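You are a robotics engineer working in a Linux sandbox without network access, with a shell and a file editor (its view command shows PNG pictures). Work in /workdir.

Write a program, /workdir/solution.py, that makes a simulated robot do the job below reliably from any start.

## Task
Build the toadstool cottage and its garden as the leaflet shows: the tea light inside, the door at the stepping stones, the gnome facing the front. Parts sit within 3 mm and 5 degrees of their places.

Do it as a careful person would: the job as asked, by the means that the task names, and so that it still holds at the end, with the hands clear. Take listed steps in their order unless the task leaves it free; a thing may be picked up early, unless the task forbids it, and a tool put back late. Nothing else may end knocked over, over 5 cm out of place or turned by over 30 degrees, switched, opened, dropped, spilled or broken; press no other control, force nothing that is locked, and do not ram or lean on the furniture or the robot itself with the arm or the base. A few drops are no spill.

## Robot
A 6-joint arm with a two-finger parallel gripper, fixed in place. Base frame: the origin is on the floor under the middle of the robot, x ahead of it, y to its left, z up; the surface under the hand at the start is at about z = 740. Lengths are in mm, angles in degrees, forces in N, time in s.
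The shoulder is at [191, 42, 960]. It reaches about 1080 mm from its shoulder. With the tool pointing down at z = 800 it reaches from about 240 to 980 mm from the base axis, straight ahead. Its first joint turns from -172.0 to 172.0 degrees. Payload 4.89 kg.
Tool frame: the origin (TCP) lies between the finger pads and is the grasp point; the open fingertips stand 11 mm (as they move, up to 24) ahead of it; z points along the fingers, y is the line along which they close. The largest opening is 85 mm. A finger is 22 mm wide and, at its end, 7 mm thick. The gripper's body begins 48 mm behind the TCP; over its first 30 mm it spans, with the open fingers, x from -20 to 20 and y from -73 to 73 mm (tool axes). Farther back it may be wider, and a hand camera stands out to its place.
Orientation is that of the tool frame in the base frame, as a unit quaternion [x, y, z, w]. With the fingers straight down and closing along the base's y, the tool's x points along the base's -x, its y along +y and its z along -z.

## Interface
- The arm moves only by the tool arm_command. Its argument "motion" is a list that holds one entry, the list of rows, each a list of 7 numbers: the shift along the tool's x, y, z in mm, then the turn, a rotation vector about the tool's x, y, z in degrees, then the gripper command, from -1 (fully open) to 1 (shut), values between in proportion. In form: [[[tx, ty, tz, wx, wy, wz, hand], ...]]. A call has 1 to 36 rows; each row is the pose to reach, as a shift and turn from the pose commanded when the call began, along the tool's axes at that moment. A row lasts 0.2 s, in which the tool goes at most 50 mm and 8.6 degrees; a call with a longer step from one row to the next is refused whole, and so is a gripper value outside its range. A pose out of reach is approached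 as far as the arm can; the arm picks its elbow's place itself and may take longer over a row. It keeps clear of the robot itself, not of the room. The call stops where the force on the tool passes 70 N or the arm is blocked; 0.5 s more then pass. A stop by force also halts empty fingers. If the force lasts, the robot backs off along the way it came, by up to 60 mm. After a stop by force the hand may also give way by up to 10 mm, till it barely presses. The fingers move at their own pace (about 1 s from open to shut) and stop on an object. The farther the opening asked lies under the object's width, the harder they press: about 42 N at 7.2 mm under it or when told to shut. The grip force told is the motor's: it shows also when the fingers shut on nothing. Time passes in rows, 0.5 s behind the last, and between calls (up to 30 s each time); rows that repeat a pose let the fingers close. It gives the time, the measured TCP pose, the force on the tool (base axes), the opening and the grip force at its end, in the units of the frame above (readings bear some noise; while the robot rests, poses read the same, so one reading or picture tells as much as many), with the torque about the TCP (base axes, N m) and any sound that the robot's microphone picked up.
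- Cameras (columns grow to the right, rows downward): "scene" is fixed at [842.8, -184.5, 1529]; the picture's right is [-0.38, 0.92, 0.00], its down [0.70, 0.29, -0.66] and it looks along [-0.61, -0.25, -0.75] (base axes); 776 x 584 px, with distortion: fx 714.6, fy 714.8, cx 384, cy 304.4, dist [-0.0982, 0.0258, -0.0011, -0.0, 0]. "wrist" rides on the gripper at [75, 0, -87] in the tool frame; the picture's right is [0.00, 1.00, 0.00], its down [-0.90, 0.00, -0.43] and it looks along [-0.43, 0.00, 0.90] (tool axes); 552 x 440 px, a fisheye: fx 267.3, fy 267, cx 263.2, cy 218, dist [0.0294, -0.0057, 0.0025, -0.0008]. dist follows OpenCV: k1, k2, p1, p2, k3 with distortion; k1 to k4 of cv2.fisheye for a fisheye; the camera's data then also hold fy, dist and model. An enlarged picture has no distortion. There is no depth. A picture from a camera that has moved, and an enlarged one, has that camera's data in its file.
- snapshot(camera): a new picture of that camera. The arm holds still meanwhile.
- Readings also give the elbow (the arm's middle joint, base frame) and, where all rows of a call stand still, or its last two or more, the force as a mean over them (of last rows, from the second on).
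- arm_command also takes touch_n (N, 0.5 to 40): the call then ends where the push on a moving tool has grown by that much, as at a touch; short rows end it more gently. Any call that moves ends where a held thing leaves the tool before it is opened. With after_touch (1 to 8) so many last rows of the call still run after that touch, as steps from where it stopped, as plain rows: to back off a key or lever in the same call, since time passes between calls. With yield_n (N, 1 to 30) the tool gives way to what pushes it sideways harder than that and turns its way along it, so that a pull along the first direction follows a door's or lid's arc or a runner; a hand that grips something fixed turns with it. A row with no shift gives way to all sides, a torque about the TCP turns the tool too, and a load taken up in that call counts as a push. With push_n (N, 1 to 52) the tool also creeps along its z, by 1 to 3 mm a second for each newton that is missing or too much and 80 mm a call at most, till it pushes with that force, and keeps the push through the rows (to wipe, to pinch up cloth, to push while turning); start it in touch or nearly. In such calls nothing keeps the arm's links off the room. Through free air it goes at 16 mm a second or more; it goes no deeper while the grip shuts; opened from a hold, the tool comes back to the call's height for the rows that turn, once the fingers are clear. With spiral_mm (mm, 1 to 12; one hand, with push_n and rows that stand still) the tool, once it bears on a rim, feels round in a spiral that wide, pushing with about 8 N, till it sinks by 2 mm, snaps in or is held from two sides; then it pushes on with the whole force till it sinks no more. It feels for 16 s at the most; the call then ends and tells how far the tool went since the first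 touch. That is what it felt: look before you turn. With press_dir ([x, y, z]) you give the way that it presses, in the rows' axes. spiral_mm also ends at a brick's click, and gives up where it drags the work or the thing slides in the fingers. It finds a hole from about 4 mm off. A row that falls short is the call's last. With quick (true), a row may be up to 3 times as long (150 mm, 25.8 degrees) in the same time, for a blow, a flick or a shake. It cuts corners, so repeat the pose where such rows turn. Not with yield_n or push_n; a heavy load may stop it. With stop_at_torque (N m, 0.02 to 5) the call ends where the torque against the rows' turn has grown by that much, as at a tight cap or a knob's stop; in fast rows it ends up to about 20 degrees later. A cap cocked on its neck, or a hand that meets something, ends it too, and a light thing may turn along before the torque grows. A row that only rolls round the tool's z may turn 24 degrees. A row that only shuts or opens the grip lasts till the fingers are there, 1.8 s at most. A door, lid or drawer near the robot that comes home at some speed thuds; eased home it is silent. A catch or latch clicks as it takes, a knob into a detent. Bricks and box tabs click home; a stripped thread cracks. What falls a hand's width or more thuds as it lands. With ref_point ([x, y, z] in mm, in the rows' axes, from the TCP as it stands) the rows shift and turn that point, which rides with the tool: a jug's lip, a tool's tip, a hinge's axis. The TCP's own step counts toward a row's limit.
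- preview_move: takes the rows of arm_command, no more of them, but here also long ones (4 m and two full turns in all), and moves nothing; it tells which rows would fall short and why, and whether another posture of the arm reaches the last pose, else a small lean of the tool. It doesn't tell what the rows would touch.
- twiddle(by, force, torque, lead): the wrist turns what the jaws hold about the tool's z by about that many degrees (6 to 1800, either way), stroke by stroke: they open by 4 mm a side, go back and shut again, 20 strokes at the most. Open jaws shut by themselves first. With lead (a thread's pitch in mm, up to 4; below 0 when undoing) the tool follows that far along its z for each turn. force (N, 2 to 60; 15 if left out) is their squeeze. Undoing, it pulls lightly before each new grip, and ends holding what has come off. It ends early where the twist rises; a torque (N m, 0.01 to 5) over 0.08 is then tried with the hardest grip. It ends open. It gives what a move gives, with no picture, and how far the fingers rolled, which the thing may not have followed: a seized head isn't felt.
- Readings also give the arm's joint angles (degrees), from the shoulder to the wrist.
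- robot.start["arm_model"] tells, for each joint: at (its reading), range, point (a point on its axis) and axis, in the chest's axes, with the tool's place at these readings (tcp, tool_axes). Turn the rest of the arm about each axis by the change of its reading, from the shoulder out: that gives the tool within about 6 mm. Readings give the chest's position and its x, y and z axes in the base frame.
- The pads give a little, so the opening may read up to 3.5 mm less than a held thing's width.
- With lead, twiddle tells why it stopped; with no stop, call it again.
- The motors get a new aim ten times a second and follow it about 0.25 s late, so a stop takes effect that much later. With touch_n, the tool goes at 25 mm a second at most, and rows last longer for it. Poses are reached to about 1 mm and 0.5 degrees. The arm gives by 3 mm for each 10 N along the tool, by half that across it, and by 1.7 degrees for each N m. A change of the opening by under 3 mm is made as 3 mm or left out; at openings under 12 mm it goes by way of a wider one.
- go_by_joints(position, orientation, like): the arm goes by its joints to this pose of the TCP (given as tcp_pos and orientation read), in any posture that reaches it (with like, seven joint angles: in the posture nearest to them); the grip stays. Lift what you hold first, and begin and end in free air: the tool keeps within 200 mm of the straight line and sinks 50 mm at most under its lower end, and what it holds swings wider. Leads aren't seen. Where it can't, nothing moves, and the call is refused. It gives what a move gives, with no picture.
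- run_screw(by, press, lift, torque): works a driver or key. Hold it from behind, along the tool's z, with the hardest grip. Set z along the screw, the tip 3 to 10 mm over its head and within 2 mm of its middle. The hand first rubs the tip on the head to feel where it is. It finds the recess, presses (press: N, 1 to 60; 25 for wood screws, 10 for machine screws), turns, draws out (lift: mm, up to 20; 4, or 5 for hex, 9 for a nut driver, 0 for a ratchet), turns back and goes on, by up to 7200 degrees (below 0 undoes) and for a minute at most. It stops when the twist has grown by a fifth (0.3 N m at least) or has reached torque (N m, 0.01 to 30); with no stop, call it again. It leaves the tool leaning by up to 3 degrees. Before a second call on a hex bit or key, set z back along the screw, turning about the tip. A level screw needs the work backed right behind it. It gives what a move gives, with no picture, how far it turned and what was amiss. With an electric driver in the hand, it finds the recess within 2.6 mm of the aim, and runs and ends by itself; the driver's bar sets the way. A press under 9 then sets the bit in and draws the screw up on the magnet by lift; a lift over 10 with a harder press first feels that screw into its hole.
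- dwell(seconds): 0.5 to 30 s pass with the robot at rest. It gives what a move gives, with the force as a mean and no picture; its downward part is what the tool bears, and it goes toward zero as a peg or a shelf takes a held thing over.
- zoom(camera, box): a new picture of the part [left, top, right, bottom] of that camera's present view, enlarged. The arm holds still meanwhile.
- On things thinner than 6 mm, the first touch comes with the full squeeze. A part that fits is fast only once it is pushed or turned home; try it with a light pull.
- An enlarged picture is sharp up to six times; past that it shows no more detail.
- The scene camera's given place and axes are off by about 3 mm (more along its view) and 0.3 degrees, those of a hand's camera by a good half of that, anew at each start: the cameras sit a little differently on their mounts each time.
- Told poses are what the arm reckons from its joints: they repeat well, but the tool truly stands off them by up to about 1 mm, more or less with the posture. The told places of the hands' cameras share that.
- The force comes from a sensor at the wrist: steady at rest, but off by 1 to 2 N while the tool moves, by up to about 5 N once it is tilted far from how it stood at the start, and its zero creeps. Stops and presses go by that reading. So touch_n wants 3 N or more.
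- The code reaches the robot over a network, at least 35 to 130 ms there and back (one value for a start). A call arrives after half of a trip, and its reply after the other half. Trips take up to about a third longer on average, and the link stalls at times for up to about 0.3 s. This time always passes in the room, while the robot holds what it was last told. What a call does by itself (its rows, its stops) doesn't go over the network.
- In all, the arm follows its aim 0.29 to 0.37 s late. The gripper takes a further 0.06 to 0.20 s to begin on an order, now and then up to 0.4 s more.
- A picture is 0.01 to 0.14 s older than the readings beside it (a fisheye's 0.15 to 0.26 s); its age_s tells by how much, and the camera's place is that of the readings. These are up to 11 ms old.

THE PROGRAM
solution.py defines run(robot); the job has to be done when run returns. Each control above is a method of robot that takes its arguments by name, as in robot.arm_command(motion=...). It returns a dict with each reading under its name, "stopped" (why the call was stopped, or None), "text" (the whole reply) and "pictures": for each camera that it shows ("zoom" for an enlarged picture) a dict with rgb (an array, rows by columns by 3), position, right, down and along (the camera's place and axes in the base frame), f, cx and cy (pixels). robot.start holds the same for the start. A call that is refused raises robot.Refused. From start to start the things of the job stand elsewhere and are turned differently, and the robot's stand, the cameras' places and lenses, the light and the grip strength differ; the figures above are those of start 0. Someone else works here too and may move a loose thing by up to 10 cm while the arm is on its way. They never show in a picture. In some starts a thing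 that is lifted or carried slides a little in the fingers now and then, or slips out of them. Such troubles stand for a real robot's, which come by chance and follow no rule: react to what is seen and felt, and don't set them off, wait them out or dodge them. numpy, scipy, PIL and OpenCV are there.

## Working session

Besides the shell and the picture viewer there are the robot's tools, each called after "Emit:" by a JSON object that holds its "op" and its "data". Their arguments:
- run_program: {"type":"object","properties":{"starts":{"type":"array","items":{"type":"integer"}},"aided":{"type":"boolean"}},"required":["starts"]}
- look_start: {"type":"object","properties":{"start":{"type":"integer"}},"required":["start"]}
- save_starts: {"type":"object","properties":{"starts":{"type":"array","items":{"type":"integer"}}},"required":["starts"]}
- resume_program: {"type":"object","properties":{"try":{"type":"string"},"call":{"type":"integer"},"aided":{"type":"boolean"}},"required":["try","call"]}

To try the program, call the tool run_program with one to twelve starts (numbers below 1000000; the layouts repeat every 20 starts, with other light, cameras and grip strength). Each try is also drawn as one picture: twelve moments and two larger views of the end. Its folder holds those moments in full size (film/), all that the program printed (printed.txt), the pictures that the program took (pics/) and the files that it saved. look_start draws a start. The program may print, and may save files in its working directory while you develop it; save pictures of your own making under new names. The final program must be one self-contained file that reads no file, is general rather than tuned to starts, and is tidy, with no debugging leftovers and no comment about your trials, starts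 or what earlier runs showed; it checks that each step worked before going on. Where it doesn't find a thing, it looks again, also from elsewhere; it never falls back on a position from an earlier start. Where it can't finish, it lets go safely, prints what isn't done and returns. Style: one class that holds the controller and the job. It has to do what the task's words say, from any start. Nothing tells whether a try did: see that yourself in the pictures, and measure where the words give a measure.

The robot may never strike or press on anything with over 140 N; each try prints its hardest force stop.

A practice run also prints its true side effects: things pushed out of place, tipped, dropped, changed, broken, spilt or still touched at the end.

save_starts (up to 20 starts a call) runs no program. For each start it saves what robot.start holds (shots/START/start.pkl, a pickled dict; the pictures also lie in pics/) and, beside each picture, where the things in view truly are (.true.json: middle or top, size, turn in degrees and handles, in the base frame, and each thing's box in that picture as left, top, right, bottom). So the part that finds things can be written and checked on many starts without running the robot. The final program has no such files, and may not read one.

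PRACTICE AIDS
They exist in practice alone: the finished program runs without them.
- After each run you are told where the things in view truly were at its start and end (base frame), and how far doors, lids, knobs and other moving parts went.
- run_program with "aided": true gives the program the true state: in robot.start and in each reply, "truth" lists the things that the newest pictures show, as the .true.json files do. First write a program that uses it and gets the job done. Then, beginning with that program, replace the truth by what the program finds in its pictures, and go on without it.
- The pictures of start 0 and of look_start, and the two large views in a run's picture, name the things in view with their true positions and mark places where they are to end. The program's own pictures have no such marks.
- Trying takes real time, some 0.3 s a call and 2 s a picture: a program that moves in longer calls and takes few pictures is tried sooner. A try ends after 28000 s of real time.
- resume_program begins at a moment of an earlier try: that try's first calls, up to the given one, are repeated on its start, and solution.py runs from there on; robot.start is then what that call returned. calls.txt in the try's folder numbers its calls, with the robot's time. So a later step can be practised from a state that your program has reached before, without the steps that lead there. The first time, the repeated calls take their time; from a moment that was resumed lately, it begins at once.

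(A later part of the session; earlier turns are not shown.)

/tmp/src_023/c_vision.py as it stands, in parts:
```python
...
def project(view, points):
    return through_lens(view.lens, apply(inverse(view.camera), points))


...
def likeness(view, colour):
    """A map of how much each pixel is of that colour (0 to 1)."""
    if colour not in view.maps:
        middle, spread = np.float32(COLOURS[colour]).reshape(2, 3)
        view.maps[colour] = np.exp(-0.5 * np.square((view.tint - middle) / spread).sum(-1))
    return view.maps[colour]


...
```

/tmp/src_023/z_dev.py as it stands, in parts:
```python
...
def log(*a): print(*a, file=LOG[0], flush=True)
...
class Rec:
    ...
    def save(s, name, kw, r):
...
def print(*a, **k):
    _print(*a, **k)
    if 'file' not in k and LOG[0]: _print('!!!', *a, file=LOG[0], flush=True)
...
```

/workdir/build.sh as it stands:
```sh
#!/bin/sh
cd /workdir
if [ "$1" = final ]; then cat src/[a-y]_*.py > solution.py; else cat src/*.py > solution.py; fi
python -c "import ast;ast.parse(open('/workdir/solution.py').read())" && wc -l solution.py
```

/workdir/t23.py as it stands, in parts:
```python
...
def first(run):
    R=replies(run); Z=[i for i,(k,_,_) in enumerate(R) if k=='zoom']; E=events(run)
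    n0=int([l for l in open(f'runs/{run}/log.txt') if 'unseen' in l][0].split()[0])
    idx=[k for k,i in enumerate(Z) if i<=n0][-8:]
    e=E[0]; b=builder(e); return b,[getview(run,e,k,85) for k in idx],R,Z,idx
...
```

Emit:
{"op": "run_program", "data": {"starts": [81,82,85,86,88,90], "aided": true}}

```text
start 81: the program ran to its end; ended at 1909 s after 1708 calls; force stops 0; side effects: none; picture: runs/024_start81/film.png
truly, at the start (base frame, mm): grooved corner post middle [589.0, -524.0, 794.0], turned -180.0 degrees; grooved corner post middle [539.0, -524.0, 794.0], turned -180.0 degrees; grooved corner post middle [489.0, -524.0, 794.0], turned -180.0 degrees; grooved corner post middle [439.0, -525.0, 794.0], turned -180.0 degrees; battery tea light middle [364.0, -517.0, 764.0], turned -180.0 degrees; cream window wall middle [545.0, -650.0, 782.0], turned -180.0 degrees; cream window wall middle [545.0, -688.0, 782.0], turned -180.0 degrees; cream window wall middle [545.0, -726.0, 782.0], turned -180.0 degrees; brown door wall middle [545.0, -612.0, 782.0], turned -180.0 degrees; square ceiling frame middle [94.0, -491.0, 761.0], turned -180.0 degrees; red toadstool roof middle [121.0, -644.0, 784.0], turned -1.0 degrees; grey smoke puff middle [567.0, -570.0, 767.0], turned -132.0 degrees; fir trunk middle [589.0, -446.0, 791.0], turned -180.0 degrees; large fir tier middle [289.0, -513.0, 758.0], turned -180.0 degrees; middle fir tier middle [189.0, -437.0, 757.0], turned -142.0 degrees; top fir tier middle [261.0, -444.0, 761.0], turned 23.0 degrees
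truly, at the end (base frame, mm): grooved corner post middle [334.0, -626.0, 797.0], turned 180.0 degrees; grooved corner post middle [410.0, -627.0, 797.0], turned -91.0 degrees; grooved corner post middle [410.0, -703.0, 797.0], turned -180.0 degrees; cream window wall middle [410.0, -664.0, 798.0], turned 90.0 degrees; cream window wall middle [334.0, -665.0, 798.0], turned 90.0 degrees; brown door wall middle [372.0, -626.0, 798.0], turned 180.0 degrees; square ceiling frame middle [372.0, -665.0, 837.0], turned -180.0 degrees; red toadstool roof middle [373.0, -665.0, 871.0], turned 0.0 degrees; grey smoke puff middle [374.0, -664.0, 916.0], turned 178.0 degrees; large fir tier middle [248.0, -689.0, 795.0], turned 135.0 degrees; middle fir tier middle [248.0, -688.0, 816.0], turned -161.0 degrees; top fir tier middle [248.0, -688.0, 840.0], turned 28.0 degrees; white picket fence middle [219.0, -626.0, 774.0], turned 90.0 degrees; white picket fence middle [256.0, -593.0, 774.0], turned 0.0 degrees; blue felt gnome middle [296.0, -614.0, 785.0], turned 177.0 degrees; green garden base middle [320.0, -652.0, 756.0], turned 180.0 degrees
Trying again: the post slipped in the fingers.
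Trying again: the post slipped in the fingers.
Trying again: the door wall slipped in the fingers.
Trying again: the ceiling frame slipped in the fingers.
Trying again: the roof slipped in the fingers.
Trying again: the middle fir tier slipped in the fingers.
Trying again: the top fir tier slipped in the fingers.
Trying again: the fence slipped in the fingers.
Trying again: the fingers did not close on the fence.
The cottage and its garden are built.

start 82: the program ran to its end; ended at 3946 s after 6601 calls; force stops 0; side effects: none; picture: runs/024_start82/film.png
truly, at the start (base frame, mm): grooved corner post middle [539.0, -574.0, 794.0], turned -180.0 degrees; grooved corner post middle [489.0, -574.0, 794.0], turned -180.0 degrees; grooved corner post middle [439.0, -574.0, 794.0], turned -180.0 degrees; grooved corner post middle [389.0, -575.0, 794.0], turned -180.0 degrees; battery tea light middle [314.0, -567.0, 764.0], turned -180.0 degrees; cream window wall middle [495.0, -700.0, 782.0], turned -180.0 degrees; cream window wall middle [495.0, -738.0, 782.0], turned -180.0 degrees; cream window wall middle [495.0, -776.0, 782.0], turned -180.0 degrees; brown door wall middle [495.0, -662.0, 782.0], turned -180.0 degrees; square ceiling frame middle [44.0, -541.0, 761.0], turned -180.0 degrees; red toadstool roof middle [52.0, -716.0, 784.0], turned -180.0 degrees; grey smoke puff middle [560.0, -613.0, 767.0], turned -35.0 degrees; fir trunk middle [539.0, -496.0, 791.0], turned -180.0 degrees; large fir tier middle [239.0, -563.0, 758.0], turned -180.0 degrees; middle fir tier middle [167.0, -477.0, 757.0], turned 114.0 degrees; top fir tier middle [451.0, -448.0, 761.0], turned 74.0 degrees
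truly, at the end (base frame, mm): grooved corner post middle [283.0, -676.0, 797.0], turned -179.0 degrees; grooved corner post middle [359.0, -675.0, 797.0], turned -180.0 degrees; grooved corner post middle [360.0, -751.0, 797.0], turned -179.0 degrees; cream window wall middle [359.0, -713.0, 798.0], turned 90.0 degrees; cream window wall middle [283.0, -714.0, 798.0], turned -89.0 degrees; brown door wall middle [321.0, -675.0, 798.0], turned -180.0 degrees; square ceiling frame middle [321.0, -714.0, 837.0], turned -179.0 degrees; red toadstool roof middle [321.0, -714.0, 871.0], turned -179.0 degrees; grey smoke puff middle [538.0, -618.0, 755.0], turned -99.0 degrees; large fir tier middle [197.0, -739.0, 795.0], turned 136.0 degrees; middle fir tier middle [197.0, -739.0, 816.0], turned 84.0 degrees; top fir tier middle [198.0, -738.0, 840.0], turned 120.0 degrees; white picket fence middle [204.0, -642.0, 774.0], turned -179.0 degrees; white picket fence middle [168.0, -676.0, 774.0], turned 91.0 degrees; blue felt gnome middle [245.0, -664.0, 785.0], turned -179.0 degrees; green garden base middle [269.0, -702.0, 756.0], turned -180.0 degrees
Trying again: the window wall slipped in the fingers.
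Trying again: the window wall slipped in the fingers.
Trying again: the window wall slipped in the fingers.
Trying again: there is no room to grip the window wall.
Trying again: there is no room to grip the window wall.
Trying again: the roof slipped in the fingers.
Trying again: the smoke puff is no longer where it was.
Trying again: the smoke puff does not go in.
GAVE UP smoke puff
Trying again: the fir trunk slipped in the fingers.
Trying again: the middle fir tier slipped in the fingers.
Trying again: the fence slipped in the fingers.
Trying again: the gnome slipped in the fingers.
Not done: smoke puff

start 85: the program ran to its end; ended at 3188 s after 3266 calls; force stops 0; side effects: none; picture: runs/024_start85/film.png
truly, at the start (base frame, mm): grooved corner post middle [589.0, -524.0, 794.0], turned -180.0 degrees; grooved corner post middle [539.0, -524.0, 794.0], turned -180.0 degrees; grooved corner post middle [489.0, -524.0, 794.0], turned -180.0 degrees; grooved corner post middle [439.0, -525.0, 794.0], turned -180.0 degrees; battery tea light middle [382.0, -489.0, 764.0], turned 15.0 degrees; cream window wall middle [545.0, -650.0, 782.0], turned -180.0 degrees; cream window wall middle [545.0, -688.0, 782.0], turned -180.0 degrees; cream window wall middle [545.0, -726.0, 782.0], turned -180.0 degrees; brown door wall middle [545.0, -612.0, 782.0], turned -180.0 degrees; square ceiling frame middle [94.0, -491.0, 761.0], turned -180.0 degrees; red toadstool roof middle [102.0, -666.0, 784.0], turned -180.0 degrees; grey smoke puff middle [551.0, -488.0, 767.0], turned -51.0 degrees; fir trunk middle [589.0, -446.0, 791.0], turned -180.0 degrees; large fir tier middle [289.0, -513.0, 758.0], turned -180.0 degrees; middle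 fir tier middle [207.0, -513.0, 757.0], turned -180.0 degrees; top fir tier middle [346.0, -401.0, 761.0], turned 164.0 degrees
truly, at the end (base frame, mm): grooved corner post middle [410.0, -626.0, 797.0], turned -180.0 degrees; grooved corner post middle [334.0, -627.0, 797.0], turned -90.0 degrees; grooved corner post middle [410.0, -703.0, 797.0], turned -180.0 degrees; battery tea light middle [372.0, -664.0, 776.0], turned 4.0 degrees; cream window wall middle [239.0, -440.0, 750.0], turned 0.0 degrees; cream window wall middle [410.0, -664.0, 798.0], turned 91.0 degrees; brown door wall middle [545.0, -612.0, 782.0], turned -180.0 degrees; square ceiling frame middle [372.0, -665.0, 837.0], turned -179.0 degrees; red toadstool roof middle [373.0, -665.0, 871.0], turned -180.0 degrees; grey smoke puff middle [373.0, -665.0, 916.0], turned -177.0 degrees; large fir tier middle [248.0, -690.0, 795.0], turned 134.0 degrees; middle fir tier middle [249.0, -690.0, 816.0], turned 165.0 degrees; top fir tier middle [248.0, -690.0, 840.0], turned 179.0 degrees; white picket fence middle [256.0, -593.0, 774.0], turned -180.0 degrees; white picket fence middle [219.0, -627.0, 774.0], turned 90.0 degrees; blue felt gnome middle [296.0, -615.0, 785.0], turned 178.0 degrees
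Trying again: the post slipped in the fingers.
Trying again: the post slipped in the fingers.
Trying again: the post does not sit right.
Trying again: the tea light slipped in the fingers.
Trying again: the window wall slipped in the fingers.
Trying again: there is no room to grip the window wall.
Trying again: there is no room to grip the window wall.
Trying again: there is no room to grip the window wall.
Trying again: there is no room to grip the window wall.
Trying again: there is no room to grip the window wall.
Trying again: there is no room to grip the window wall.
Trying again: there is no room to grip the window wall.
Trying again: there is no room to grip the window wall.
Trying again: there is no room to grip the window wall.
Trying again: there is no room to grip the window wall.
GAVE UP window wall
Trying again: there is no room to grip the door wall.
Trying again: there is no room to grip the door wall.
Trying again: there is no room to grip the door wall.
Trying again: there is no room to grip the door wall.
Trying again: there is no room to grip the door wall.
Trying again: there is no room to grip the door wall.
Trying again: there is no room to grip the door wall.
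Trying again: there is no room to grip the door wall.
Trying again: there is no room to grip the door wall.
Trying again: there is no room to grip the door wall.
GAVE UP door wall
Trying again: the roof slipped in the fingers.
Trying again: the large fir tier slipped in the fingers.
Trying again: the fence slipped in the fingers.
Trying again: the gnome slipped in the fingers.
Trying again: the gnome does not sit right.
Not done: window wall, door wall

start 86: the program ran to its end; ended at 2527 s after 2433 calls; force stops 0; side effects: none; picture: runs/024_start86/film.png
truly, at the start (base frame, mm): grooved corner post middle [589.0, -474.0, 794.0], turned -180.0 degrees; grooved corner post middle [539.0, -474.0, 794.0], turned -180.0 degrees; grooved corner post middle [489.0, -474.0, 794.0], turned -180.0 degrees; grooved corner post middle [439.0, -475.0, 794.0], turned -180.0 degrees; battery tea light middle [364.0, -467.0, 764.0], turned -180.0 degrees; cream window wall middle [545.0, -600.0, 782.0], turned -180.0 degrees; cream window wall middle [545.0, -638.0, 782.0], turned -180.0 degrees; cream window wall middle [545.0, -676.0, 782.0], turned -180.0 degrees; brown door wall middle [545.0, -562.0, 782.0], turned -180.0 degrees; square ceiling frame middle [94.0, -441.0, 761.0], turned -180.0 degrees; red toadstool roof middle [102.0, -616.0, 784.0], turned -180.0 degrees; grey smoke puff middle [249.0, -413.0, 767.0], turned 87.0 degrees; fir trunk middle [589.0, -396.0, 791.0], turned -180.0 degrees; large fir tier middle [289.0, -463.0, 758.0], turned -180.0 degrees; middle fir tier middle [211.0, -479.0, 757.0], turned 117.0 degrees; top fir tier middle [182.0, -347.0, 761.0], turned -39.0 degrees
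truly, at the end (base frame, mm): grooved corner post middle [334.0, -576.0, 797.0], turned -180.0 degrees; grooved corner post middle [410.0, -576.0, 797.0], turned 180.0 degrees; grooved corner post middle [335.0, -652.0, 797.0], turned 179.0 degrees; grooved corner post middle [411.0, -652.0, 797.0], turned -179.0 degrees; cream window wall middle [410.0, -614.0, 798.0], turned 91.0 degrees; cream window wall middle [335.0, -614.0, 798.0], turned 91.0 degrees; brown door wall middle [474.0, -529.0, 758.0], turned 99.0 degrees; red toadstool roof middle [373.0, -615.0, 871.0], turned -180.0 degrees; grey smoke puff middle [374.0, -615.0, 916.0], turned 179.0 degrees; large fir tier middle [247.0, -639.0, 795.0], turned 136.0 degrees; middle fir tier middle [248.0, -639.0, 816.0], turned 103.0 degrees; top fir tier middle [248.0, -640.0, 840.0], turned -25.0 degrees; white picket fence middle [256.0, -543.0, 774.0], turned -179.0 degrees; white picket fence middle [220.0, -578.0, 774.0], turned 90.0 degrees; blue felt gnome middle [296.0, -565.0, 785.0], turned 179.0 degrees; green garden base middle [320.0, -603.0, 756.0], turned -180.0 degrees
Trying again: the post slipped in the fingers.
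Trying again: the post slipped in the fingers.
Trying again: the tea light slipped in the fingers.
Trying again: the fingers did not close on the tea light.
Trying again: the window wall slipped in the fingers.
Trying again: the window wall slipped in the fingers.
Trying again: the door wall slipped in the fingers.
Trying again: there is no room to grip the door wall.
Trying again: there is no room to grip the door wall.
Trying again: there is no room to grip the door wall.
Trying again: there is no room to grip the door wall.
Trying again: there is no room to grip the door wall.
Trying again: there is no room to grip the door wall.
Trying again: there is no room to grip the door wall.
Trying again: there is no room to grip the door wall.
Trying again: there is no room to grip the door wall.
GAVE UP door wall
Trying again: the ceiling frame slipped in the fingers.
Trying again: the fir trunk slipped in the fingers.
Trying again: the large fir tier slipped in the fingers.
Trying again: the fence slipped in the fingers.
Trying again: the fence slipped in the fingers.
Trying again: the gnome slipped in the fingers.
Not done: door wall

start 88: the program ran to its end; ended at 4582 s after 9211 calls; force stops 0; side effects: none; picture: runs/024_start88/film.png
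truly, at the start (base frame, mm): grooved corner post middle [589.0, -524.0, 794.0], turned -180.0 degrees; grooved corner post middle [539.0, -524.0, 794.0], turned -180.0 degrees; grooved corner post middle [489.0, -524.0, 794.0], turned -180.0 degrees; grooved corner post middle [439.0, -525.0, 794.0], turned -180.0 degrees; battery tea light middle [364.0, -517.0, 764.0], turned -180.0 degrees; cream window wall middle [545.0, -650.0, 782.0], turned -180.0 degrees; cream window wall middle [545.0, -688.0, 782.0], turned -180.0 degrees; cream window wall middle [545.0, -726.0, 782.0], turned -180.0 degrees; brown door wall middle [545.0, -612.0, 782.0], turned -180.0 degrees; square ceiling frame middle [94.0, -491.0, 761.0], turned -180.0 degrees; red toadstool roof middle [102.0, -666.0, 784.0], turned -180.0 degrees; grey smoke puff middle [447.0, -474.0, 767.0], turned 146.0 degrees; fir trunk middle [589.0, -446.0, 791.0], turned -180.0 degrees; large fir tier middle [289.0, -513.0, 758.0], turned -180.0 degrees; middle fir tier middle [221.0, -435.0, 757.0], turned -101.0 degrees; top fir tier middle [333.0, -402.0, 761.0], turned 75.0 degrees
truly, at the end (base frame, mm): grooved corner post middle [334.0, -708.0, 797.0], turned 180.0 degrees; grooved corner post middle [334.0, -631.0, 797.0], turned 179.0 degrees; grooved corner post middle [410.0, -632.0, 797.0], turned 180.0 degrees; cream window wall middle [334.0, -670.0, 798.0], turned -90.0 degrees; brown door wall middle [372.0, -632.0, 798.0], turned 179.0 degrees; square ceiling frame middle [372.0, -670.0, 837.0], turned 180.0 degrees; red toadstool roof middle [372.0, -669.0, 871.0], turned -120.0 degrees; grey smoke puff middle [372.0, -669.0, 916.0], turned 176.0 degrees; large fir tier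 middle [248.0, -693.0, 795.0], turned 135.0 degrees; middle fir tier middle [248.0, -693.0, 816.0], turned -116.0 degrees; top fir tier middle [248.0, -693.0, 840.0], turned 76.0 degrees; white picket fence middle [256.0, -598.0, 774.0], turned 179.0 degrees; white picket fence middle [219.0, -631.0, 774.0], turned 90.0 degrees; blue felt gnome middle [296.0, -619.0, 785.0], turned 180.0 degrees; green garden base middle [320.0, -658.0, 756.0], turned 180.0 degrees; cottage project board middle [320.0, -685.0, 751.0], turned -180.0 degrees
Trying again: the post slipped in the fingers.
Trying again: the fingers did not close on the post.
Trying again: there is no room to grip the post.
Trying again: there is no room to grip the post.
Trying again: there is no room to grip the post.
Trying again: there is no room to grip the post.
Trying again: there is no room to grip the post.
Trying again: there is no room to grip the post.
Trying again: there is no room to grip the post.
Trying again: the fingers did not close on the post.
Trying again: the tea light slipped in the fingers.
Trying again: the window wall slipped in the fingers.
Trying again: there is no room to grip the window wall.
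Trying again: the roof slipped in the fingers.
Trying again: the roof is not to be found.
Trying again: there is no clear way for the hand.
Trying again: the roof does not go in.
Trying again: the roof does not sit right.
Trying again: the top fir tier slipped in the fingers.
Trying again: the fence slipped in the fingers.
The cottage and its garden are built.

start 90: the program ran to its end; ended at 3326 s after 5171 calls; force stops 0; side effects: none; picture: runs/024_start90/film.png
truly, at the start (base frame, mm): grooved corner post middle [489.0, -474.0, 794.0], turned -180.0 degrees; grooved corner post middle [439.0, -474.0, 794.0], turned -180.0 degrees; grooved corner post middle [389.0, -474.0, 794.0], turned -180.0 degrees; grooved corner post middle [339.0, -475.0, 794.0], turned -180.0 degrees; battery tea light middle [281.0, -464.0, 764.0], turned -19.0 degrees; cream window wall middle [445.0, -600.0, 782.0], turned -180.0 degrees; cream window wall middle [445.0, -638.0, 782.0], turned -180.0 degrees; cream window wall middle [445.0, -676.0, 782.0], turned -180.0 degrees; brown door wall middle [445.0, -562.0, 782.0], turned -180.0 degrees; square ceiling frame middle [-6.0, -441.0, 761.0], turned -180.0 degrees; red toadstool roof middle [13.0, -598.0, 784.0], turned -180.0 degrees; grey smoke puff middle [332.0, -434.0, 767.0], turned -5.0 degrees; fir trunk middle [489.0, -396.0, 791.0], turned -180.0 degrees; large fir tier middle [102.0, -484.0, 758.0], turned -98.0 degrees; middle fir tier middle [161.0, -392.0, 757.0], turned 132.0 degrees; top fir tier middle [241.0, -350.0, 761.0], turned 73.0 degrees
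truly, at the end (base frame, mm): grooved corner post middle [277.0, -588.0, 797.0], turned 169.0 degrees; grooved corner post middle [352.0, -602.0, 797.0], turned 169.0 degrees; grooved corner post middle [263.0, -662.0, 797.0], turned 169.0 degrees; grooved corner post middle [338.0, -676.0, 797.0], turned 169.0 degrees; battery tea light middle [306.0, -632.0, 776.0], turned -54.0 degrees; cream window wall middle [301.0, -670.0, 798.0], turned 169.0 degrees; cream window wall middle [345.0, -640.0, 798.0], turned 79.0 degrees; cream window wall middle [270.0, -625.0, 798.0], turned 78.0 degrees; brown door wall middle [315.0, -595.0, 798.0], turned 170.0 degrees; square ceiling frame middle [270.0, -571.0, 816.0], turned -90.0 degrees; red toadstool roof middle [13.0, -598.0, 784.0], turned -180.0 degrees; grey smoke puff middle [332.0, -434.0, 767.0], turned -5.0 degrees; large fir tier middle [181.0, -632.0, 795.0], turned -106.0 degrees; middle fir tier middle [181.0, -632.0, 816.0], turned 125.0 degrees; top fir tier middle [181.0, -632.0, 840.0], turned 48.0 degrees; white picket fence middle [207.0, -539.0, 774.0], turned 169.0 degrees
Trying again: the post slipped in the fingers.
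Trying again: the post slipped in the fingers.
Trying again: the tea light slipped in the fingers.
Trying again: the window wall slipped in the fingers.
Trying again: the window wall slipped in the fingers.
Trying again: the ceiling frame slipped in the fingers.
Trying again: there is no clear way for the hand.
Trying again: there is no clear way for the hand.
Trying again: the ceiling frame is no longer where it was.
Trying again: the ceiling frame is no longer where it was.
GAVE UP ceiling frame
Trying again: the large fir tier slipped in the fingers.
Trying again: the middle fir tier slipped in the fingers.
Trying again: the fence slipped in the fingers.
Trying again: the fence slipped in the fingers.
Trying again: the base plate is no longer where it was.
Trying again: the gnome slipped in the fingers.
Trying again: the gnome does not sit right.
Not done: ceiling frame, roof, smoke puff
```

```bash
cd /workdir && ./build.sh; awk '/STEP smoke puff/{f=1} /STEP fir trunk/{f=0} f' runs/024_start82/log.txt | grep -v cand | sed 's/moved \[[^]]*\]//' | tr -s ' ' | cut -c1-150 | head -75
```

```text
1986 solution.py
4611 1942 STEP smoke puff cpu 346
4626 1950 fit smoke puff [240] (33.1 -406.2 739.6|-66.7 0.0 0.0) 0.02 TRUE d=[ 526.6 -207.3 6.4] yaw 145 tilt 0
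4676 1986 fit smoke puff [245] (229.4 -422.7 766.3|-179.4 86.5 -6.1) 0.35 TRUE d=[ 351.3 -187.4 -0.9] yaw 145 tilt 0
4682 1991 fit smoke puff [245, 246] (216.3 -428.8 748.9|-153.7 56.4 25.9) 0.27 TRUE d=[ 361.7 -185. 7.2] yaw 145 tilt 0
4688 1999 fit smoke puff [245, 246, 247] (210.2 -434.9 748.1|-94.4 68.4 91.5) 0.28 TRUE d=[ 370.7 -179.9 18.6] yaw 145 tilt 0
4695 2006 fit smoke puff [248] (180.1 -413.7 764.0|58.5 40.7 73.1) 0.33 TRUE d=[ 360.7 -192.3 -2.2] yaw 145 tilt 0
4701 2011 fit smoke puff [248, 249] (191.6 -417.2 778.9|89.7 42.8 116.9) 0.29 TRUE d=[ 349.5 -189.2 -5.5] yaw 145 tilt 0
4707 2019 fit smoke puff [248, 249, 250] (189.3 -417.0 778.4|60.0 -27.6 112.1) 0.33 TRUE d=[ 352.1 -189. -4.6] yaw 145 tilt 0
4715 2026 fit smoke puff [251] (-39.3 -603.5 746.3|-144.9 0.0 0.0) 0.07 TRUE d=[598.8 -9.3 -0.3] yaw 145 tilt 0
4724 2032 fit smoke puff [252] (182.9 -427.8 746.3|107.3 -30.6 64.1) 0.38 TRUE d=[ 357.8 -185.8 12.6] yaw 145 tilt 0
4731 2038 fit smoke puff [252, 253] (170.5 -430.1 741.7|77.3 -28.7 86.5) 0.41 TRUE d=[ 369.3 -177.1 24. ] yaw 145 tilt 0
4738 2047 fit smoke puff [252, 253, 254] (169.5 -431.0 741.0|78.1 0.5 88.6) 0.43 TRUE d=[ 370. -177.4 25. ] yaw 145 tilt 0
4789 2100 fit smoke puff [263] (47.2 -394.2 739.6|3.2 0.0 0.0) 0.03 TRUE d=[ 513.2 -219.3 6.4] yaw 145 tilt 0
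4795 2105 fit smoke puff [264] (570.8 -622.4 753.7|10.8 -21.2 -25.1) 0.54 TRUE d=[-2.1 1.5 -4.1] yaw 145 tilt 0
4801 2110 fit smoke puff [264, 265] (559.6 -626.1 741.3|-3.9 -0.7 -23.0) 0.47 TRUE d=[0.3 4.5 6.5] yaw 145 tilt 0
4808 2119 fit smoke puff [264, 265, 266] (565.9 -616.3 748.4|8.1 -16.2 -12.3) 0.49 TRUE d=[ 0.8 -0.8 -0.9] yaw 145 tilt 0
4815 2127 fit smoke puff [267] (29.5 -389.3 739.6|63.4 0.0 0.0) 0.12 TRUE d=[ 531. -223.6 6.4] yaw 145 tilt 0
4821 2130 fit smoke puff [268] (41.1 -404.0 739.6|-39.9 0.0 0.0) 0.13 TRUE d=[ 518.8 -209.6 6.4] yaw 145 tilt 0
4823 2130 plan 0.9s cost 7.5 grip (-1.8 0.4 44.4|-36.4 0.0 0.0) 31 hand (318.5 -713.0 939.2|-35.9 0.0 0.0)
4830 2141 fit smoke puff [264, 265, 266, 269] (565.9 -616.5 748.4|3.7 -17.2 -11.6) 0.46 TRUE d=[ 0.7 -0.8 -0.9] yaw 145 tilt 0
!!! Trying again: the smoke puff is no longer where it was.
4837 2147 fit smoke puff [270] (566.4 -617.2 746.8|-94.3 -11.8 14.0) 0.56 TRUE d=[-2.2 -0.7 0.2] yaw 145 tilt 0
4844 2152 fit smoke puff [270, 271] (557.8 -624.9 749.5|-150.6 -16.8 19.4) 0.55 TRUE d=[ 0.1 3.2 -1.5] yaw 145 tilt 0
4851 2159 fit smoke puff [270, 271, 272] (556.6 -623.8 749.2|-161.5 -13.8 19.0) 0.55 TRUE d=[ 0.5 3.1 -1.6] yaw 145 tilt 0
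4853 2159 plan 1.4s cost 14.5 grip (-1.8 0.4 44.4|52.9 0.0 0.0) 31 hand (318.5 -713.0 939.2|53.5 0.0 0.0)
4859 2168 fit smoke puff [270, 271, 272, 273] (556.6 -623.1 749.4|-174.4 -9.0 19.7) 0.57 TRUE d=[ 0.6 3.1 -2. ] yaw 145 tilt 0
4868 2182 fingers 0.0 16.8
4877 2194 hover [275] 16.8 (-0.1 0.1 -0.0|0.0 0.0 0.0) TRUE d=[-2.3 -2.4 -0.5] yaw -42 tilt 21
4885 2205 stop 4 to z 936.3 at [317.7, -713.5, 952.3] [0.3, -0.7, 1.0] 16.8 
4894 2214 stop 4 to z 936.5 at [319.2, -714.1, 952.3] [0.0, -1.2, 0.8] 16.8 
4903 2223 stop 4 to z 936.5 at [318.2, -712.1, 952.4] [0.0, -1.0, 1.0] 16.8 
4912 2233 stop 4 to z 936.5 at [317.7, -713.5, 952.2] [0.4, -1.0, 0.9] 16.8 
4921 2242 stop 4 to z 936.3 at [317.8, -713.2, 952.2] [0.1, -1.2, 0.8] 16.8 
4930 2252 stop 4 to z 936.3 at [318.0, -714.3, 952.3] [0.4, -1.2, 0.6] 16.8 
4939 2261 stop 4 to z 936.5 at [318.5, -715.0, 952.3] [0.2, -1.0, 0.9] 16.8 
4948 2270 stop 4 to z 936.3 at [319.8, -713.0, 952.2] [0.4, -1.4, 0.6] 16.8 
4953 2275 stop 4 to z 936.3 at [317.0, -714.8, 952.1] [0.4, -1.1, 0.7] 16.8 
4959 2281 stop 4 to z 936.5 at [319.4, -712.2, 952.2] [0.4, -1.2, 0.8] 16.8 
4968 2291 stop 4 to z 936.3 at [318.4, -714.6, 952.2] [0.0, -1.0, 0.7] 16.8 
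4977 2300 stop 4 to z 936.5 at [317.8, -712.4, 952.1] [0.3, -1.1, 1.1] 16.8 
4986 2309 stop 4 to z 936.5 at [319.5, -713.7, 952.2] [0.0, -1.1, 0.9] 16.8 
4995 2318 stop 4 to z 936.5 at [317.1, -713.9, 952.3] [0.2, -0.9, 0.8] 16.8 
5000 2323 stop 4 to z 936.5 at [319.7, -712.2, 952.2] [-0.1, -1.2, 1.0] 16.8 
5009 2333 stop 4 to z 936.5 at [316.6, -715.0, 951.8] [0.3, -1.1, 0.9] 16.8 
5018 2342 stop 4 to z 936.5 at [317.8, -712.1, 952.1] [0.2, -1.2, 0.7] 16.8 
5023 2347 stop 4 to z 936.5 at [319.2, -715.0, 952.4] [0.0, -1.0, 1.0] 16.8 
5032 2357 stop 4 to z 936.3 at [317.1, -712.6, 952.4] [0.1, -1.4, 0.2] 16.8 
5035 2359 NOT IN tries 19 (-0.7 1.1 16.1|0.1 -0.4 0.3)
!!! Trying again: the smoke puff does not go in.
5043 2369 hover [296] 16.8 (-0.1 0.1 -0.0|0.0 0.4 0.3) TRUE d=[ 3.3 2.3 -1.9] yaw 143 tilt 5
5050 2381 stop 4 to z 787.4 at [562.6, -607.2, 791.4] [1.3, -1.5, 1.2] 16.8 
5050 2381 seated tries 0 (1.2 -0.1 0.8|0.0 0.2 -0.2)
5069 2395 plate again (320.5 -713.2 765.3|0.4 0.0 0.0)
5075 2402 fit smoke puff [300] (554.2 -617.2 750.6|-9.6 5.0 -20.8) 0.29 TRUE d=[-17.8 -8.4 -14. ] yaw 98 tilt 90
5081 2407 fit smoke puff [300, 301] (555.1 -617.1 748.9|4.8 10.2 -16.3) 0.20 TRUE d=[-18.8 -7.5 -12.7] yaw 98 tilt 90
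5087 2414 fit smoke puff [300, 301, 302] (571.7 -611.6 745.2|-168.7 10.4 15.7) 0.16 TRUE d=[-28.5 -10.8 -9.2] yaw 98 tilt 90
5114 2436 fit smoke puff [307] (558.2 -615.0 754.9|99.1 15.6 -87.8) 0.63 TRUE d=[1.5 0.6 0.7] yaw 98 tilt 90
5121 2441 fit smoke puff [307, 308] (558.1 -615.1 755.1|98.4 30.0 -90.0) 0.61 TRUE d=[1.5 0.7 1.2] yaw 98 tilt 90
5128 2448 fit smoke puff [307, 308, 309] (558.3 -615.1 755.1|98.2 29.8 -90.1) 0.61 TRUE d=[1.4 0.6 1.2] yaw 98 tilt 90
5128 2448 MAKE WAY smoke puff (558.3 -615.1 755.1|98.2 29.8 -90.1)
5169 2478 stock []
5171 2478 plan 1.1s cost 36.7 grip (-12.5 -18.3 13.0|60.2 60.0 180.0) 21 hand (545.6 -618.7 777.2|8.3 29.9 -0.0)
5171 2478 plan 0.1s NONE
5171 2478 plan 0.1s NONE
5171 2478 plan 0.1s NONE
5175 2500 stop 3 to z 783.8 at [536.6, -619.2, 786.9] [0.4, -1.1, 1.0] 0.0 
5177 2504 DRAG True [24.36 -3.36]
5184 2509 fit smoke puff [318] (572.9 -615.9 754.0|-133.3 87.9 37.0) 0.22 TRUE d=[-13.3 2.9 0.1] yaw 96 tilt 90
5191 2515 fit smoke puff [318, 319] (560.3 -613.4 756.1|132.0 -34.7 -121.8) 0.45 TRUE d=[-4. 3.6 8.5] yaw 96 tilt 90
5199 2526 fit smoke puff [318, 319, 320] (558.2 -613.5 756.0|-72.6 33.9 94.9) 0.48 TRUE d=[ 1.1 1.8 -0.1] yaw 96 tilt 90
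5199 2526 MAKE WAY smoke puff (558.2 -613.5 756.0|-72.6 33.9 94.9)
5240 2553 stock []
5244 2562 stop 3 to z 783.8 at [536.7, -618.7, 786.6] [0.5, -1.2, 1.1] 0.0 
5246 2566 DRAG True [27.79 -0.14]
5253 2572 fit smoke puff [329] (590.5 -618.9 755.4|-59.6 75.9 105.2) 0.15 TRUE d=[-32.4 7.9 0.5] yaw 94 tilt 90
```

```bash
cd /workdir && cat > t27.py <<'EOF'
from t23 import *
from PIL import Image
rows=[]
for run in sys.argv[1:]:
    b,F,R,Z,idx=first(run)
    tr=[x['centre'] for k in idx for x in R[Z[k]][2].get('truth') or [] if 'puff' in x['name']][0]
    P=[project(v,A([tr]))[0] for v in F]; k=int(np.argmin([np.abs(p-276).max() for p in P])); v=F[k]; p=np.clip(P[k],90,461).astype(int)
    g=v.rgb.mean(2); hp=np.abs(cv2.GaussianBlur(g,(0,0),0.8)-cv2.GaussianBlur(g,(0,0),2.0))/(cv2.GaussianBlur(g,(0,0),4)+5)
    tex=cv2.medianBlur(np.uint8(np.clip(hp*5000,0,255)),11)
    c=lambda im: im[p[1]-90:p[1]+90,p[0]-90:p[0]+90]
    grey=likeness(v,'grey')
    print(run,P[k].round(),'tex puff',tex[int(P[k][1]),int(P[k][0])],'grey median',np.median(tex[grey>.5]),'all',np.median(tex))
    rows.append(np.vstack([c(v.rgb),np.dstack([c(np.clip(tex*4.,0,255))]*3),np.dstack([c(grey*255)]*3)]))
Image.fromarray(np.uint8(np.hstack(rows))).save('pics/a.png')
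EOF
python t27.py 024_start82 022_start52 022_start59 021_start12 021_start19 024_start81 024_start86
```

```text
024_start82 [419. 169.] tex puff 55 grey median 11.0 all 18.0
022_start52 [405. 302.] tex puff 60 grey median 18.0 all 25.0
022_start59 [418. 280.] tex puff 114 grey median 20.0 all 27.0
021_start12 [410. 301.] tex puff 73 grey median 9.0 all 18.0
021_start19 [414. 285.] tex puff 112 grey median 10.0 all 16.0
024_start81 [336. 145.] tex puff 108 grey median 18.0 all 25.0
024_start86 [293. 316.] tex puff 45 grey median 44.0 all 31.0
```

View /workdir/pics/a.png

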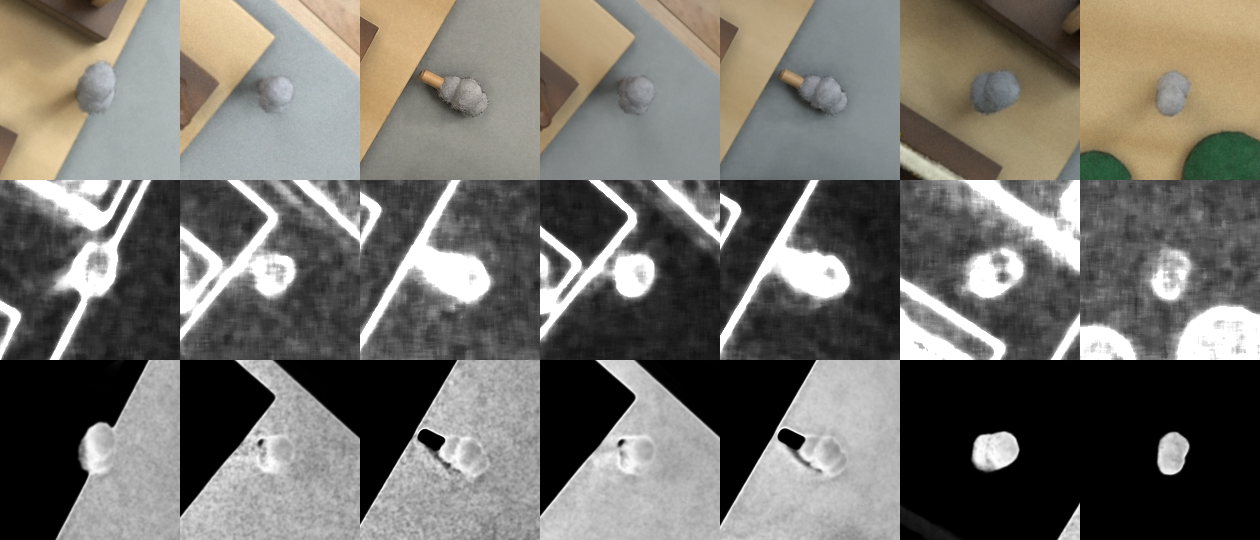

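```bash
cd /workdir && f(){ awk -v a="$2" -v b="$3" '$1+0>=a && $1+0<=b {p=1} $1+0>b {p=0} p' runs/024_start$1/log.txt | grep -v cand | sed 's/moved \[[^]]*\]//' | tr -s ' ' | cut -c1-140; }; grep -n "DROP" runs/024_start85/log.txt runs/024_start86/log.txt runs/024_start90/log.txt runs/024_start88/log.txt runs/024_start82/log.txt | grep -E "wall|frame|post|roof" | cut -c10-120; n=$(grep "DROP window" runs/024_start85/log.txt | tail -1 | awk '{print $1}'); f 85 $n $((n+170))
```

```text
start85/log.txt:38: 189   201 DROP post (489.9 -524.8 830.9|-0.1 0.0 -0.0)
start85/log.txt:70: 368   401 DROP post (589.9 -524.3 827.0|-0.3 -0.0 0.0)
start85/log.txt:162: 886   945 DROP window wall (497.6 -679.7 861.0|-31.5 0.3 0.1)
start86/log.txt:25: 122   126 DROP post (417.0 -614.9 841.3|-179.6 0.0 0.0)
start86/log.txt:58: 304   327 DROP post (539.3 -473.6 815.4|-179.6 0.0 0.0)
start86/log.txt:116: 643   675 DROP window wall (544.9 -600.4 815.4|0.9 0.5 -0.3)
start86/log.txt:136: 757   797 DROP window wall (459.5 -622.7 860.6|-56.7 -0.2 -0.1)
start86/log.txt:169: 928   991 DROP door wall (449.3 -569.9 860.2|0.5 0.0 -0.1)
start86/log.txt:271:1514  1494 DROP ceiling frame (94.9 -440.5 789.9|-179.8 -0.0 0.1)
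start90/log.txt:24: 134   126 DROP post (339.3 -473.7 824.9|0.1 0.0 -0.0)
start90/log.txt:42: 245   232 DROP post (389.2 -473.8 819.7|0.3 0.0 0.0)
start90/log.txt:101: 588   580 DROP window wall (417.6 -608.7 860.7|0.5 0.1 0.0)
start90/log.txt:134: 754   756 DROP window wall (445.4 -676.3 845.2|0.1 -0.3 -0.5)
start90/log.txt:166:1076   947 DROP ceiling frame (253.9 -604.5 889.1|0.2 0.1 0.0)
start88/log.txt:24: 119   125 DROP post (423.5 -617.6 840.7|-179.9 0.0 -0.1)
start88/log.txt:146: 845   982 DROP post (423.0 -616.1 793.2|96.6 0.0 0.0)
start88/log.txt:191:1070  1221 DROP window wall (516.5 -658.6 860.3|0.1 0.0 -0.0)
start88/log.txt:365:7796  2863 DROP roof (362.5 -664.0 870.2|0.2 0.1 0.1)
start82/log.txt:85: 417   452 DROP window wall (493.9 -699.6 838.9|0.1 0.0 -0.0)
start82/log.txt:107: 540   579 DROP window wall (494.3 -737.3 818.6|0.2 0.0 0.0)
start82/log.txt:128: 666   704 DROP window wall (407.7 -750.1 860.1|-36.1 -0.1 0.3)
start82/log.txt:314:4530  1863 DROP roof (50.5 -714.5 794.3|-180.0 -0.1 -0.2)
 886 945 DROP window wall (497.6 -679.7 861.0|-31.5 0.3 0.1)
!!! Trying again: the window wall slipped in the fingers.
 916 973 fit window wall [137] (485.7 -700.7 749.1|-78.8 4.1 70.0) 0.72 TRUE d=[-0.3 1.3 2. ] yaw -79 tilt 71
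 922 978 fit window wall [137, 138] (485.2 -700.0 750.2|-78.9 4.1 69.3) 0.72 TRUE d=[0. 0.6 0.5] yaw -79 tilt 71
 929 985 fit window wall [137, 138, 139] (485.2 -699.9 750.0|-78.7 3.9 69.2) 0.71 TRUE d=[-0. 0.5 0.6] yaw -79 tilt 71
 929 985 plan 1.6s NONE
 929 985 MAKE WAY window wall (485.2 -699.9 750.0|-78.7 3.9 69.2)
 971 1016 stock []
 973 1016 plan 1.8s cost 13.9 grip (0.0 10.7 28.9|90.0 75.0 -0.0) 80 hand (462.7 -705.8 770.2|11.7 5.8 3.9)
 973 1016 plan 1.5s NONE
 975 1016 plan 4.2s cost 17.8 grip (0.0 16.5 30.4|90.0 75.0 -0.0) 80 hand (237.7 -440.6 766.7|180.0 -15.0 0.0)
 977 1016 plan 4.7s cost 17.6 grip (0.0 16.5 30.4|90.0 75.0 -0.0) 80 hand (238.2 -441.8 766.7|-135.0 -15.0 0.0)
 979 1016 plan 5.3s cost 17.3 grip (0.0 16.5 30.4|90.0 75.0 -0.0) 80 hand (239.3 -442.2 766.7|-90.0 -15.0 0.0)
 983 1016 plan ahead 1.6s cost 14.2 grip (0.0 15.6 41.6|90.0 45.0 -0.0) 80 hand (545.1 -673.0 791.5|90.1 45.0 0.0)
 988 1034 fit window wall [137, 138, 139, 148] (485.2 -699.9 750.0|-78.8 3.9 69.1) 0.72 TRUE d=[-0.1 0.5 0.6] yaw -79 tilt 71
 993 1042 fingers 0.0 65.5
1003 1053 hover [150] 65.5 (0.2 0.0 0.0|0.5 -0.1 -0.0) TRUE d=[-0.6 0.9 0.5] yaw -180 tilt 91
1010 1065 stop 4 to z 763.0 at [239.8, -442.9, 767.4] [-0.1, -1.0, 1.8] 65.5 
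1011 1067 stop 8 to z 763.0 at [239.7, -442.5, 767.3] [-0.2, -1.2, 2.0] 65.5 
1015 1071 seated tries 1 (-0.3 1.2 -0.1|0.3 0.3 -0.1)
1024 1080 fit window wall [152] (545.3 -726.5 749.9|-0.8 0.0 0.0) 0.77 TRUE d=[-0.3 0.5 0.1] yaw 0 tilt 0
1030 1085 fit window wall [152, 153] (545.4 -726.5 749.9|-0.6 0.0 0.0) 0.76 TRUE d=[-0.4 0.5 0.1] yaw 0 tilt 0
1032 1085 plan 0.9s cost 1.1 grip (0.0 0.0 64.0|0.0 0.0 0.0) 20 hand (410.8 -664.6 829.9|-89.5 0.0 0.0)
1037 1092 fit window wall [152, 153, 154] (545.5 -726.4 749.9|0.3 0.0 0.0) 0.77 TRUE d=[-0.5 0.4 0.1] yaw 0 tilt 0
1038 1094 fingers 20 20.0
1046 1106 fingers 0.0 5.9
1054 1115 hover [156] 5.9 (0.0 -0.5 0.0|-0.0 -0.0 -0.4) TRUE d=[-0.5 -0.1 0.1] yaw -89 tilt 0
1055 1115 plate (372.3 -664.8 765.9|0.2 0.0 0.0)
```

```bash
cd /workdir && cat > f.sh <<'EOF'
#!/bin/bash
awk -v a="$2" -v b="$3" '$1+0>=a && $1+0<=b {p=1} $1+0>b {p=0} p' /workdir/runs/$1/log.txt | grep -v cand | sed 's/moved \[[^]]*\]//; s/\.0\b//g' | tr -s ' ' | cut -c1-${4:-130}
EOF
chmod +x f.sh; ./f.sh 024_start85 1075 1150; echo; ./f.sh 024_start86 928 1030; echo;  ./f.sh 024_start90 1076 1400 | grep -v "plan.*NONE"| head -50
```

```text
1076 1144 fit window wall [158, 159] (410.6 -664.7 765.9|-89.8 0 0) 0.61 TRUE d=[-0.6 0.7 0.1] yaw -90 tilt 0
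1076 1144 STEP window wall cpu 157
1082 1149 fit window wall [160] (240.2 -473 748.2|-179.5 -0.3 89.1) 0.67 TRUE d=[-0.9 1. 1.2] yaw -180 tilt 90
1088 1154 fit window wall [160, 161] (239.8 -472.7 748.7|-179.7 -0.6 89.4) 0.69 TRUE d=[-0.6 0.7 0.9] yaw -180 tilt 90
1093 1160 fit window wall [160, 161, 162] (239.8 -472.7 748.6|-179.7 -0.5 89.1) 0.71 TRUE d=[-0.6 0.7 0.9] yaw -180 tilt 90
1120 1190 fit window wall [167] (239.7 -473 747.6|-179.6 0.1 88.1) 0.70 TRUE d=[-0.5 1. 1.3] yaw -180 tilt 90
1126 1195 fit window wall [167, 168] (239.4 -472.6 748.6|-179.9 -0.1 88.2) 0.72 TRUE d=[-0.4 0.6 0.4] yaw -180 tilt 90
1132 1200 fit window wall [167, 168, 169] (239.6 -472.4 748.7|-179.8 0.3 88.2) 0.71 TRUE d=[-0.5 0.5 0.3] yaw -180 tilt 90
1138 1205 fit window wall [170] (325.1 -351.8 804.4|-178.7 3.2 173.6) 0.15 TRUE d=[-87.7 -91.8 -22.7] yaw -180 tilt 90
1144 1210 fit window wall [170, 171] (300.1 -356.1 808.9|-179.2 28.1 -173.8) 0.14 TRUE d=[-76.1 -80.7 -30.8] yaw -180 tilt 90
1150 1216 fit window wall [172] (231.4 -403.3 829.9|149.4 0.1 -176.1) 0.25 TRUE d=[ 8.7 -34.9 -48. ] yaw -180 tilt 90

 928 991 DROP door wall (449.3 -569.9 860.2|0.5 0 -0.1)
!!! Trying again: the door wall slipped in the fingers.
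 958 1025 fit door wall [136] (444.1 -534.1 748.3|98.8 -0.7 75.8) 0.78 TRUE d=[-0.8 0.5 1.8] yaw -81 tilt 74
 964 1030 fit door wall [136, 137] (443.9 -534.4 747.7|99.3 -0.4 74.5) 0.78 TRUE d=[-0.3 0.5 1.7] yaw -81 tilt 74
 970 1036 fit door wall [136, 137, 138] (444.1 -534 748.2|99.1 -0.6 74.4) 0.77 TRUE d=[-0.6 0.3 1.1] yaw -81 tilt 74
 970 1036 plan 0.7s NONE
 970 1036 MAKE WAY door wall (444.1 -534 748.2|99.1 -0.6 74.4)
1011 1065 stock []
1011 1065 DRAG False [0. 0.]
1011 1065 plan 0.8s NONE
1011 1065 BLOCKER None
!!! Trying again: there is no room to grip the door wall.
1017 1074 fit door wall [147] (444.4 -533.9 748.7|98.8 -0.9 75.7) 0.78 TRUE d=[-1.1 0.3 1.4] yaw -81 tilt 74
1023 1079 fit door wall [147, 148] (444.1 -534.2 748.3|99.4 -0.7 74.4) 0.78 TRUE d=[-0.5 0.2 1.1] yaw -81 tilt 74
1029 1084 fit door wall [147, 148, 149] (444.2 -534 748.5|99.4 -0.2 74.2) 0.77 TRUE d=[-0.6 0. 0.8] yaw -81 tilt 74
1029 1084 plan 1.4s NONE
1029 1084 MAKE WAY door wall (444.2 -534 748.5|99.4 -0.2 74.2)

1076 947 DROP ceiling frame (253.9 -604.5 889.1|0.2 0.1 0)
!!! Trying again: the ceiling frame slipped in the fingers.
1106 983 fit ceiling frame [135] (334.3 -511.4 797.4|169.8 61.1 77.8) 0.23 TRUE d=[ -87.2 -106.5 46.1] yaw -2 tilt 10
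1112 988 fit ceiling frame [135, 136] (345 -503 788.6|-176.6 -14 107.1) 0.42 TRUE d=[ -97.3 -114.7 56.8] yaw -2 tilt 10
1118 994 fit ceiling frame [135, 136, 137] (336.6 -492.6 782.7|129.4 -56.1 145.9) 0.41 TRUE d=[ -89.6 -124.8 63.6] yaw -2 tilt 10
1124 1001 fit ceiling frame [138] (211.4 -601 813|131.2 87.4 -45.7) 0.22 TRUE d=[ 40.5 -12.2 30.9] yaw -2 tilt 10
1130 1007 fit ceiling frame [138, 139] (208.3 -601.4 817.9|-118.9 9.7 57.4) 0.19 TRUE d=[ 42.5 -13.2 23.5] yaw -2 tilt 10
1136 1013 fit ceiling frame [138, 139, 140] (210.1 -595.6 817.4|-95.3 16.9 88.9) 0.27 TRUE d=[ 41.8 -17.8 26.5] yaw -2 tilt 10
1142 1020 fit ceiling frame [141] (213 -605 810.3|138.9 84.8 -38.2) 0.21 TRUE d=[38.9 -8.3 33.4] yaw -2 tilt 10
1147 1025 fit ceiling frame [141, 142] (221 -614.7 820.9|8.7 69.2 -167.7) 0.32 TRUE d=[30.6 1.3 24.8] yaw -2 tilt 10
1153 1034 fit ceiling frame [141, 142, 143] (225.6 -614.2 813.2|8.4 68.5 -167.2) 0.32 TRUE d=[26. 0.8 32.5] yaw -2 tilt 10
1159 1042 fit ceiling frame [144] (271.3 -614 832.6|-0.1 0 0) 0.30 TRUE d=[-24.3 1. 6.5] yaw -2 tilt 10
1164 1046 fit ceiling frame [144, 145] (267 -619.2 824.5|-2.6 12.8 -1.3) 0.37 TRUE d=[-21.1 6.1 14.7] yaw -2 tilt 10
1170 1054 fit ceiling frame [144, 145, 146] (255.6 -613.2 837.2|-1.9 10.5 0.2) 0.45 TRUE d=[-9.5 0.2 1.9] yaw -2 tilt 10
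1241 1118 fit ceiling frame [155] (-19.3 -452.4 804.4|-94.4 47.3 83.2) 0.20 TRUE d=[ 271.2 -160.5 39.2] yaw -2 tilt 10
1271 1129 fit ceiling frame [155, 156] (-9.6 -461.9 792.2|-99.7 -1.2 61) 0.39 TRUE d=[ 260.9 -151.9 49.4] yaw -2 tilt 10
1288 1139 fit ceiling frame [155, 156, 157] (-18.7 -470 802.1|-89.8 2 47.9) 0.51 TRUE d=[ 269.4 -142.9 38.6] yaw -2 tilt 10
1296 1146 fit ceiling frame [158] (-28.1 -426.6 794.2|-96.4 46.8 80.6) 0.15 TRUE d=[ 280. -186.4 49.3] yaw -2 tilt 10
1302 1150 fit ceiling frame [159] (-24.9 -453.8 794.1|-92.9 22.4 84.6) 0.20 TRUE d=[ 276.8 -159.2 49.5] yaw -2 tilt 10
1332 1161 fit ceiling frame [159, 160] (-19.8 -460 779.8|-103.2 20.4 55.6) 0.51 TRUE d=[ 270.9 -152.9 61.6] yaw -2 tilt 10
1367 1174 fit ceiling frame [161] (7.8 -433.6 793.8|80 60.7 78.4) 0.25 TRUE d=[ 234.3 -179.4 49.7] yaw -2 tilt 10
1373 1179 fit ceiling frame [161, 162] (1 -441.3 806.3|125.9 53.3 142.5) 0.37 TRUE d=[ 241.7 -171. 40. ] yaw -2 tilt 10
1386 1188 fit ceiling frame [161, 162, 163] (-1.3 -441.4 805.7|128 52.4 144) 0.36 TRUE d=[ 244.1 -170.9 40.7] yaw -2 tilt 10
```

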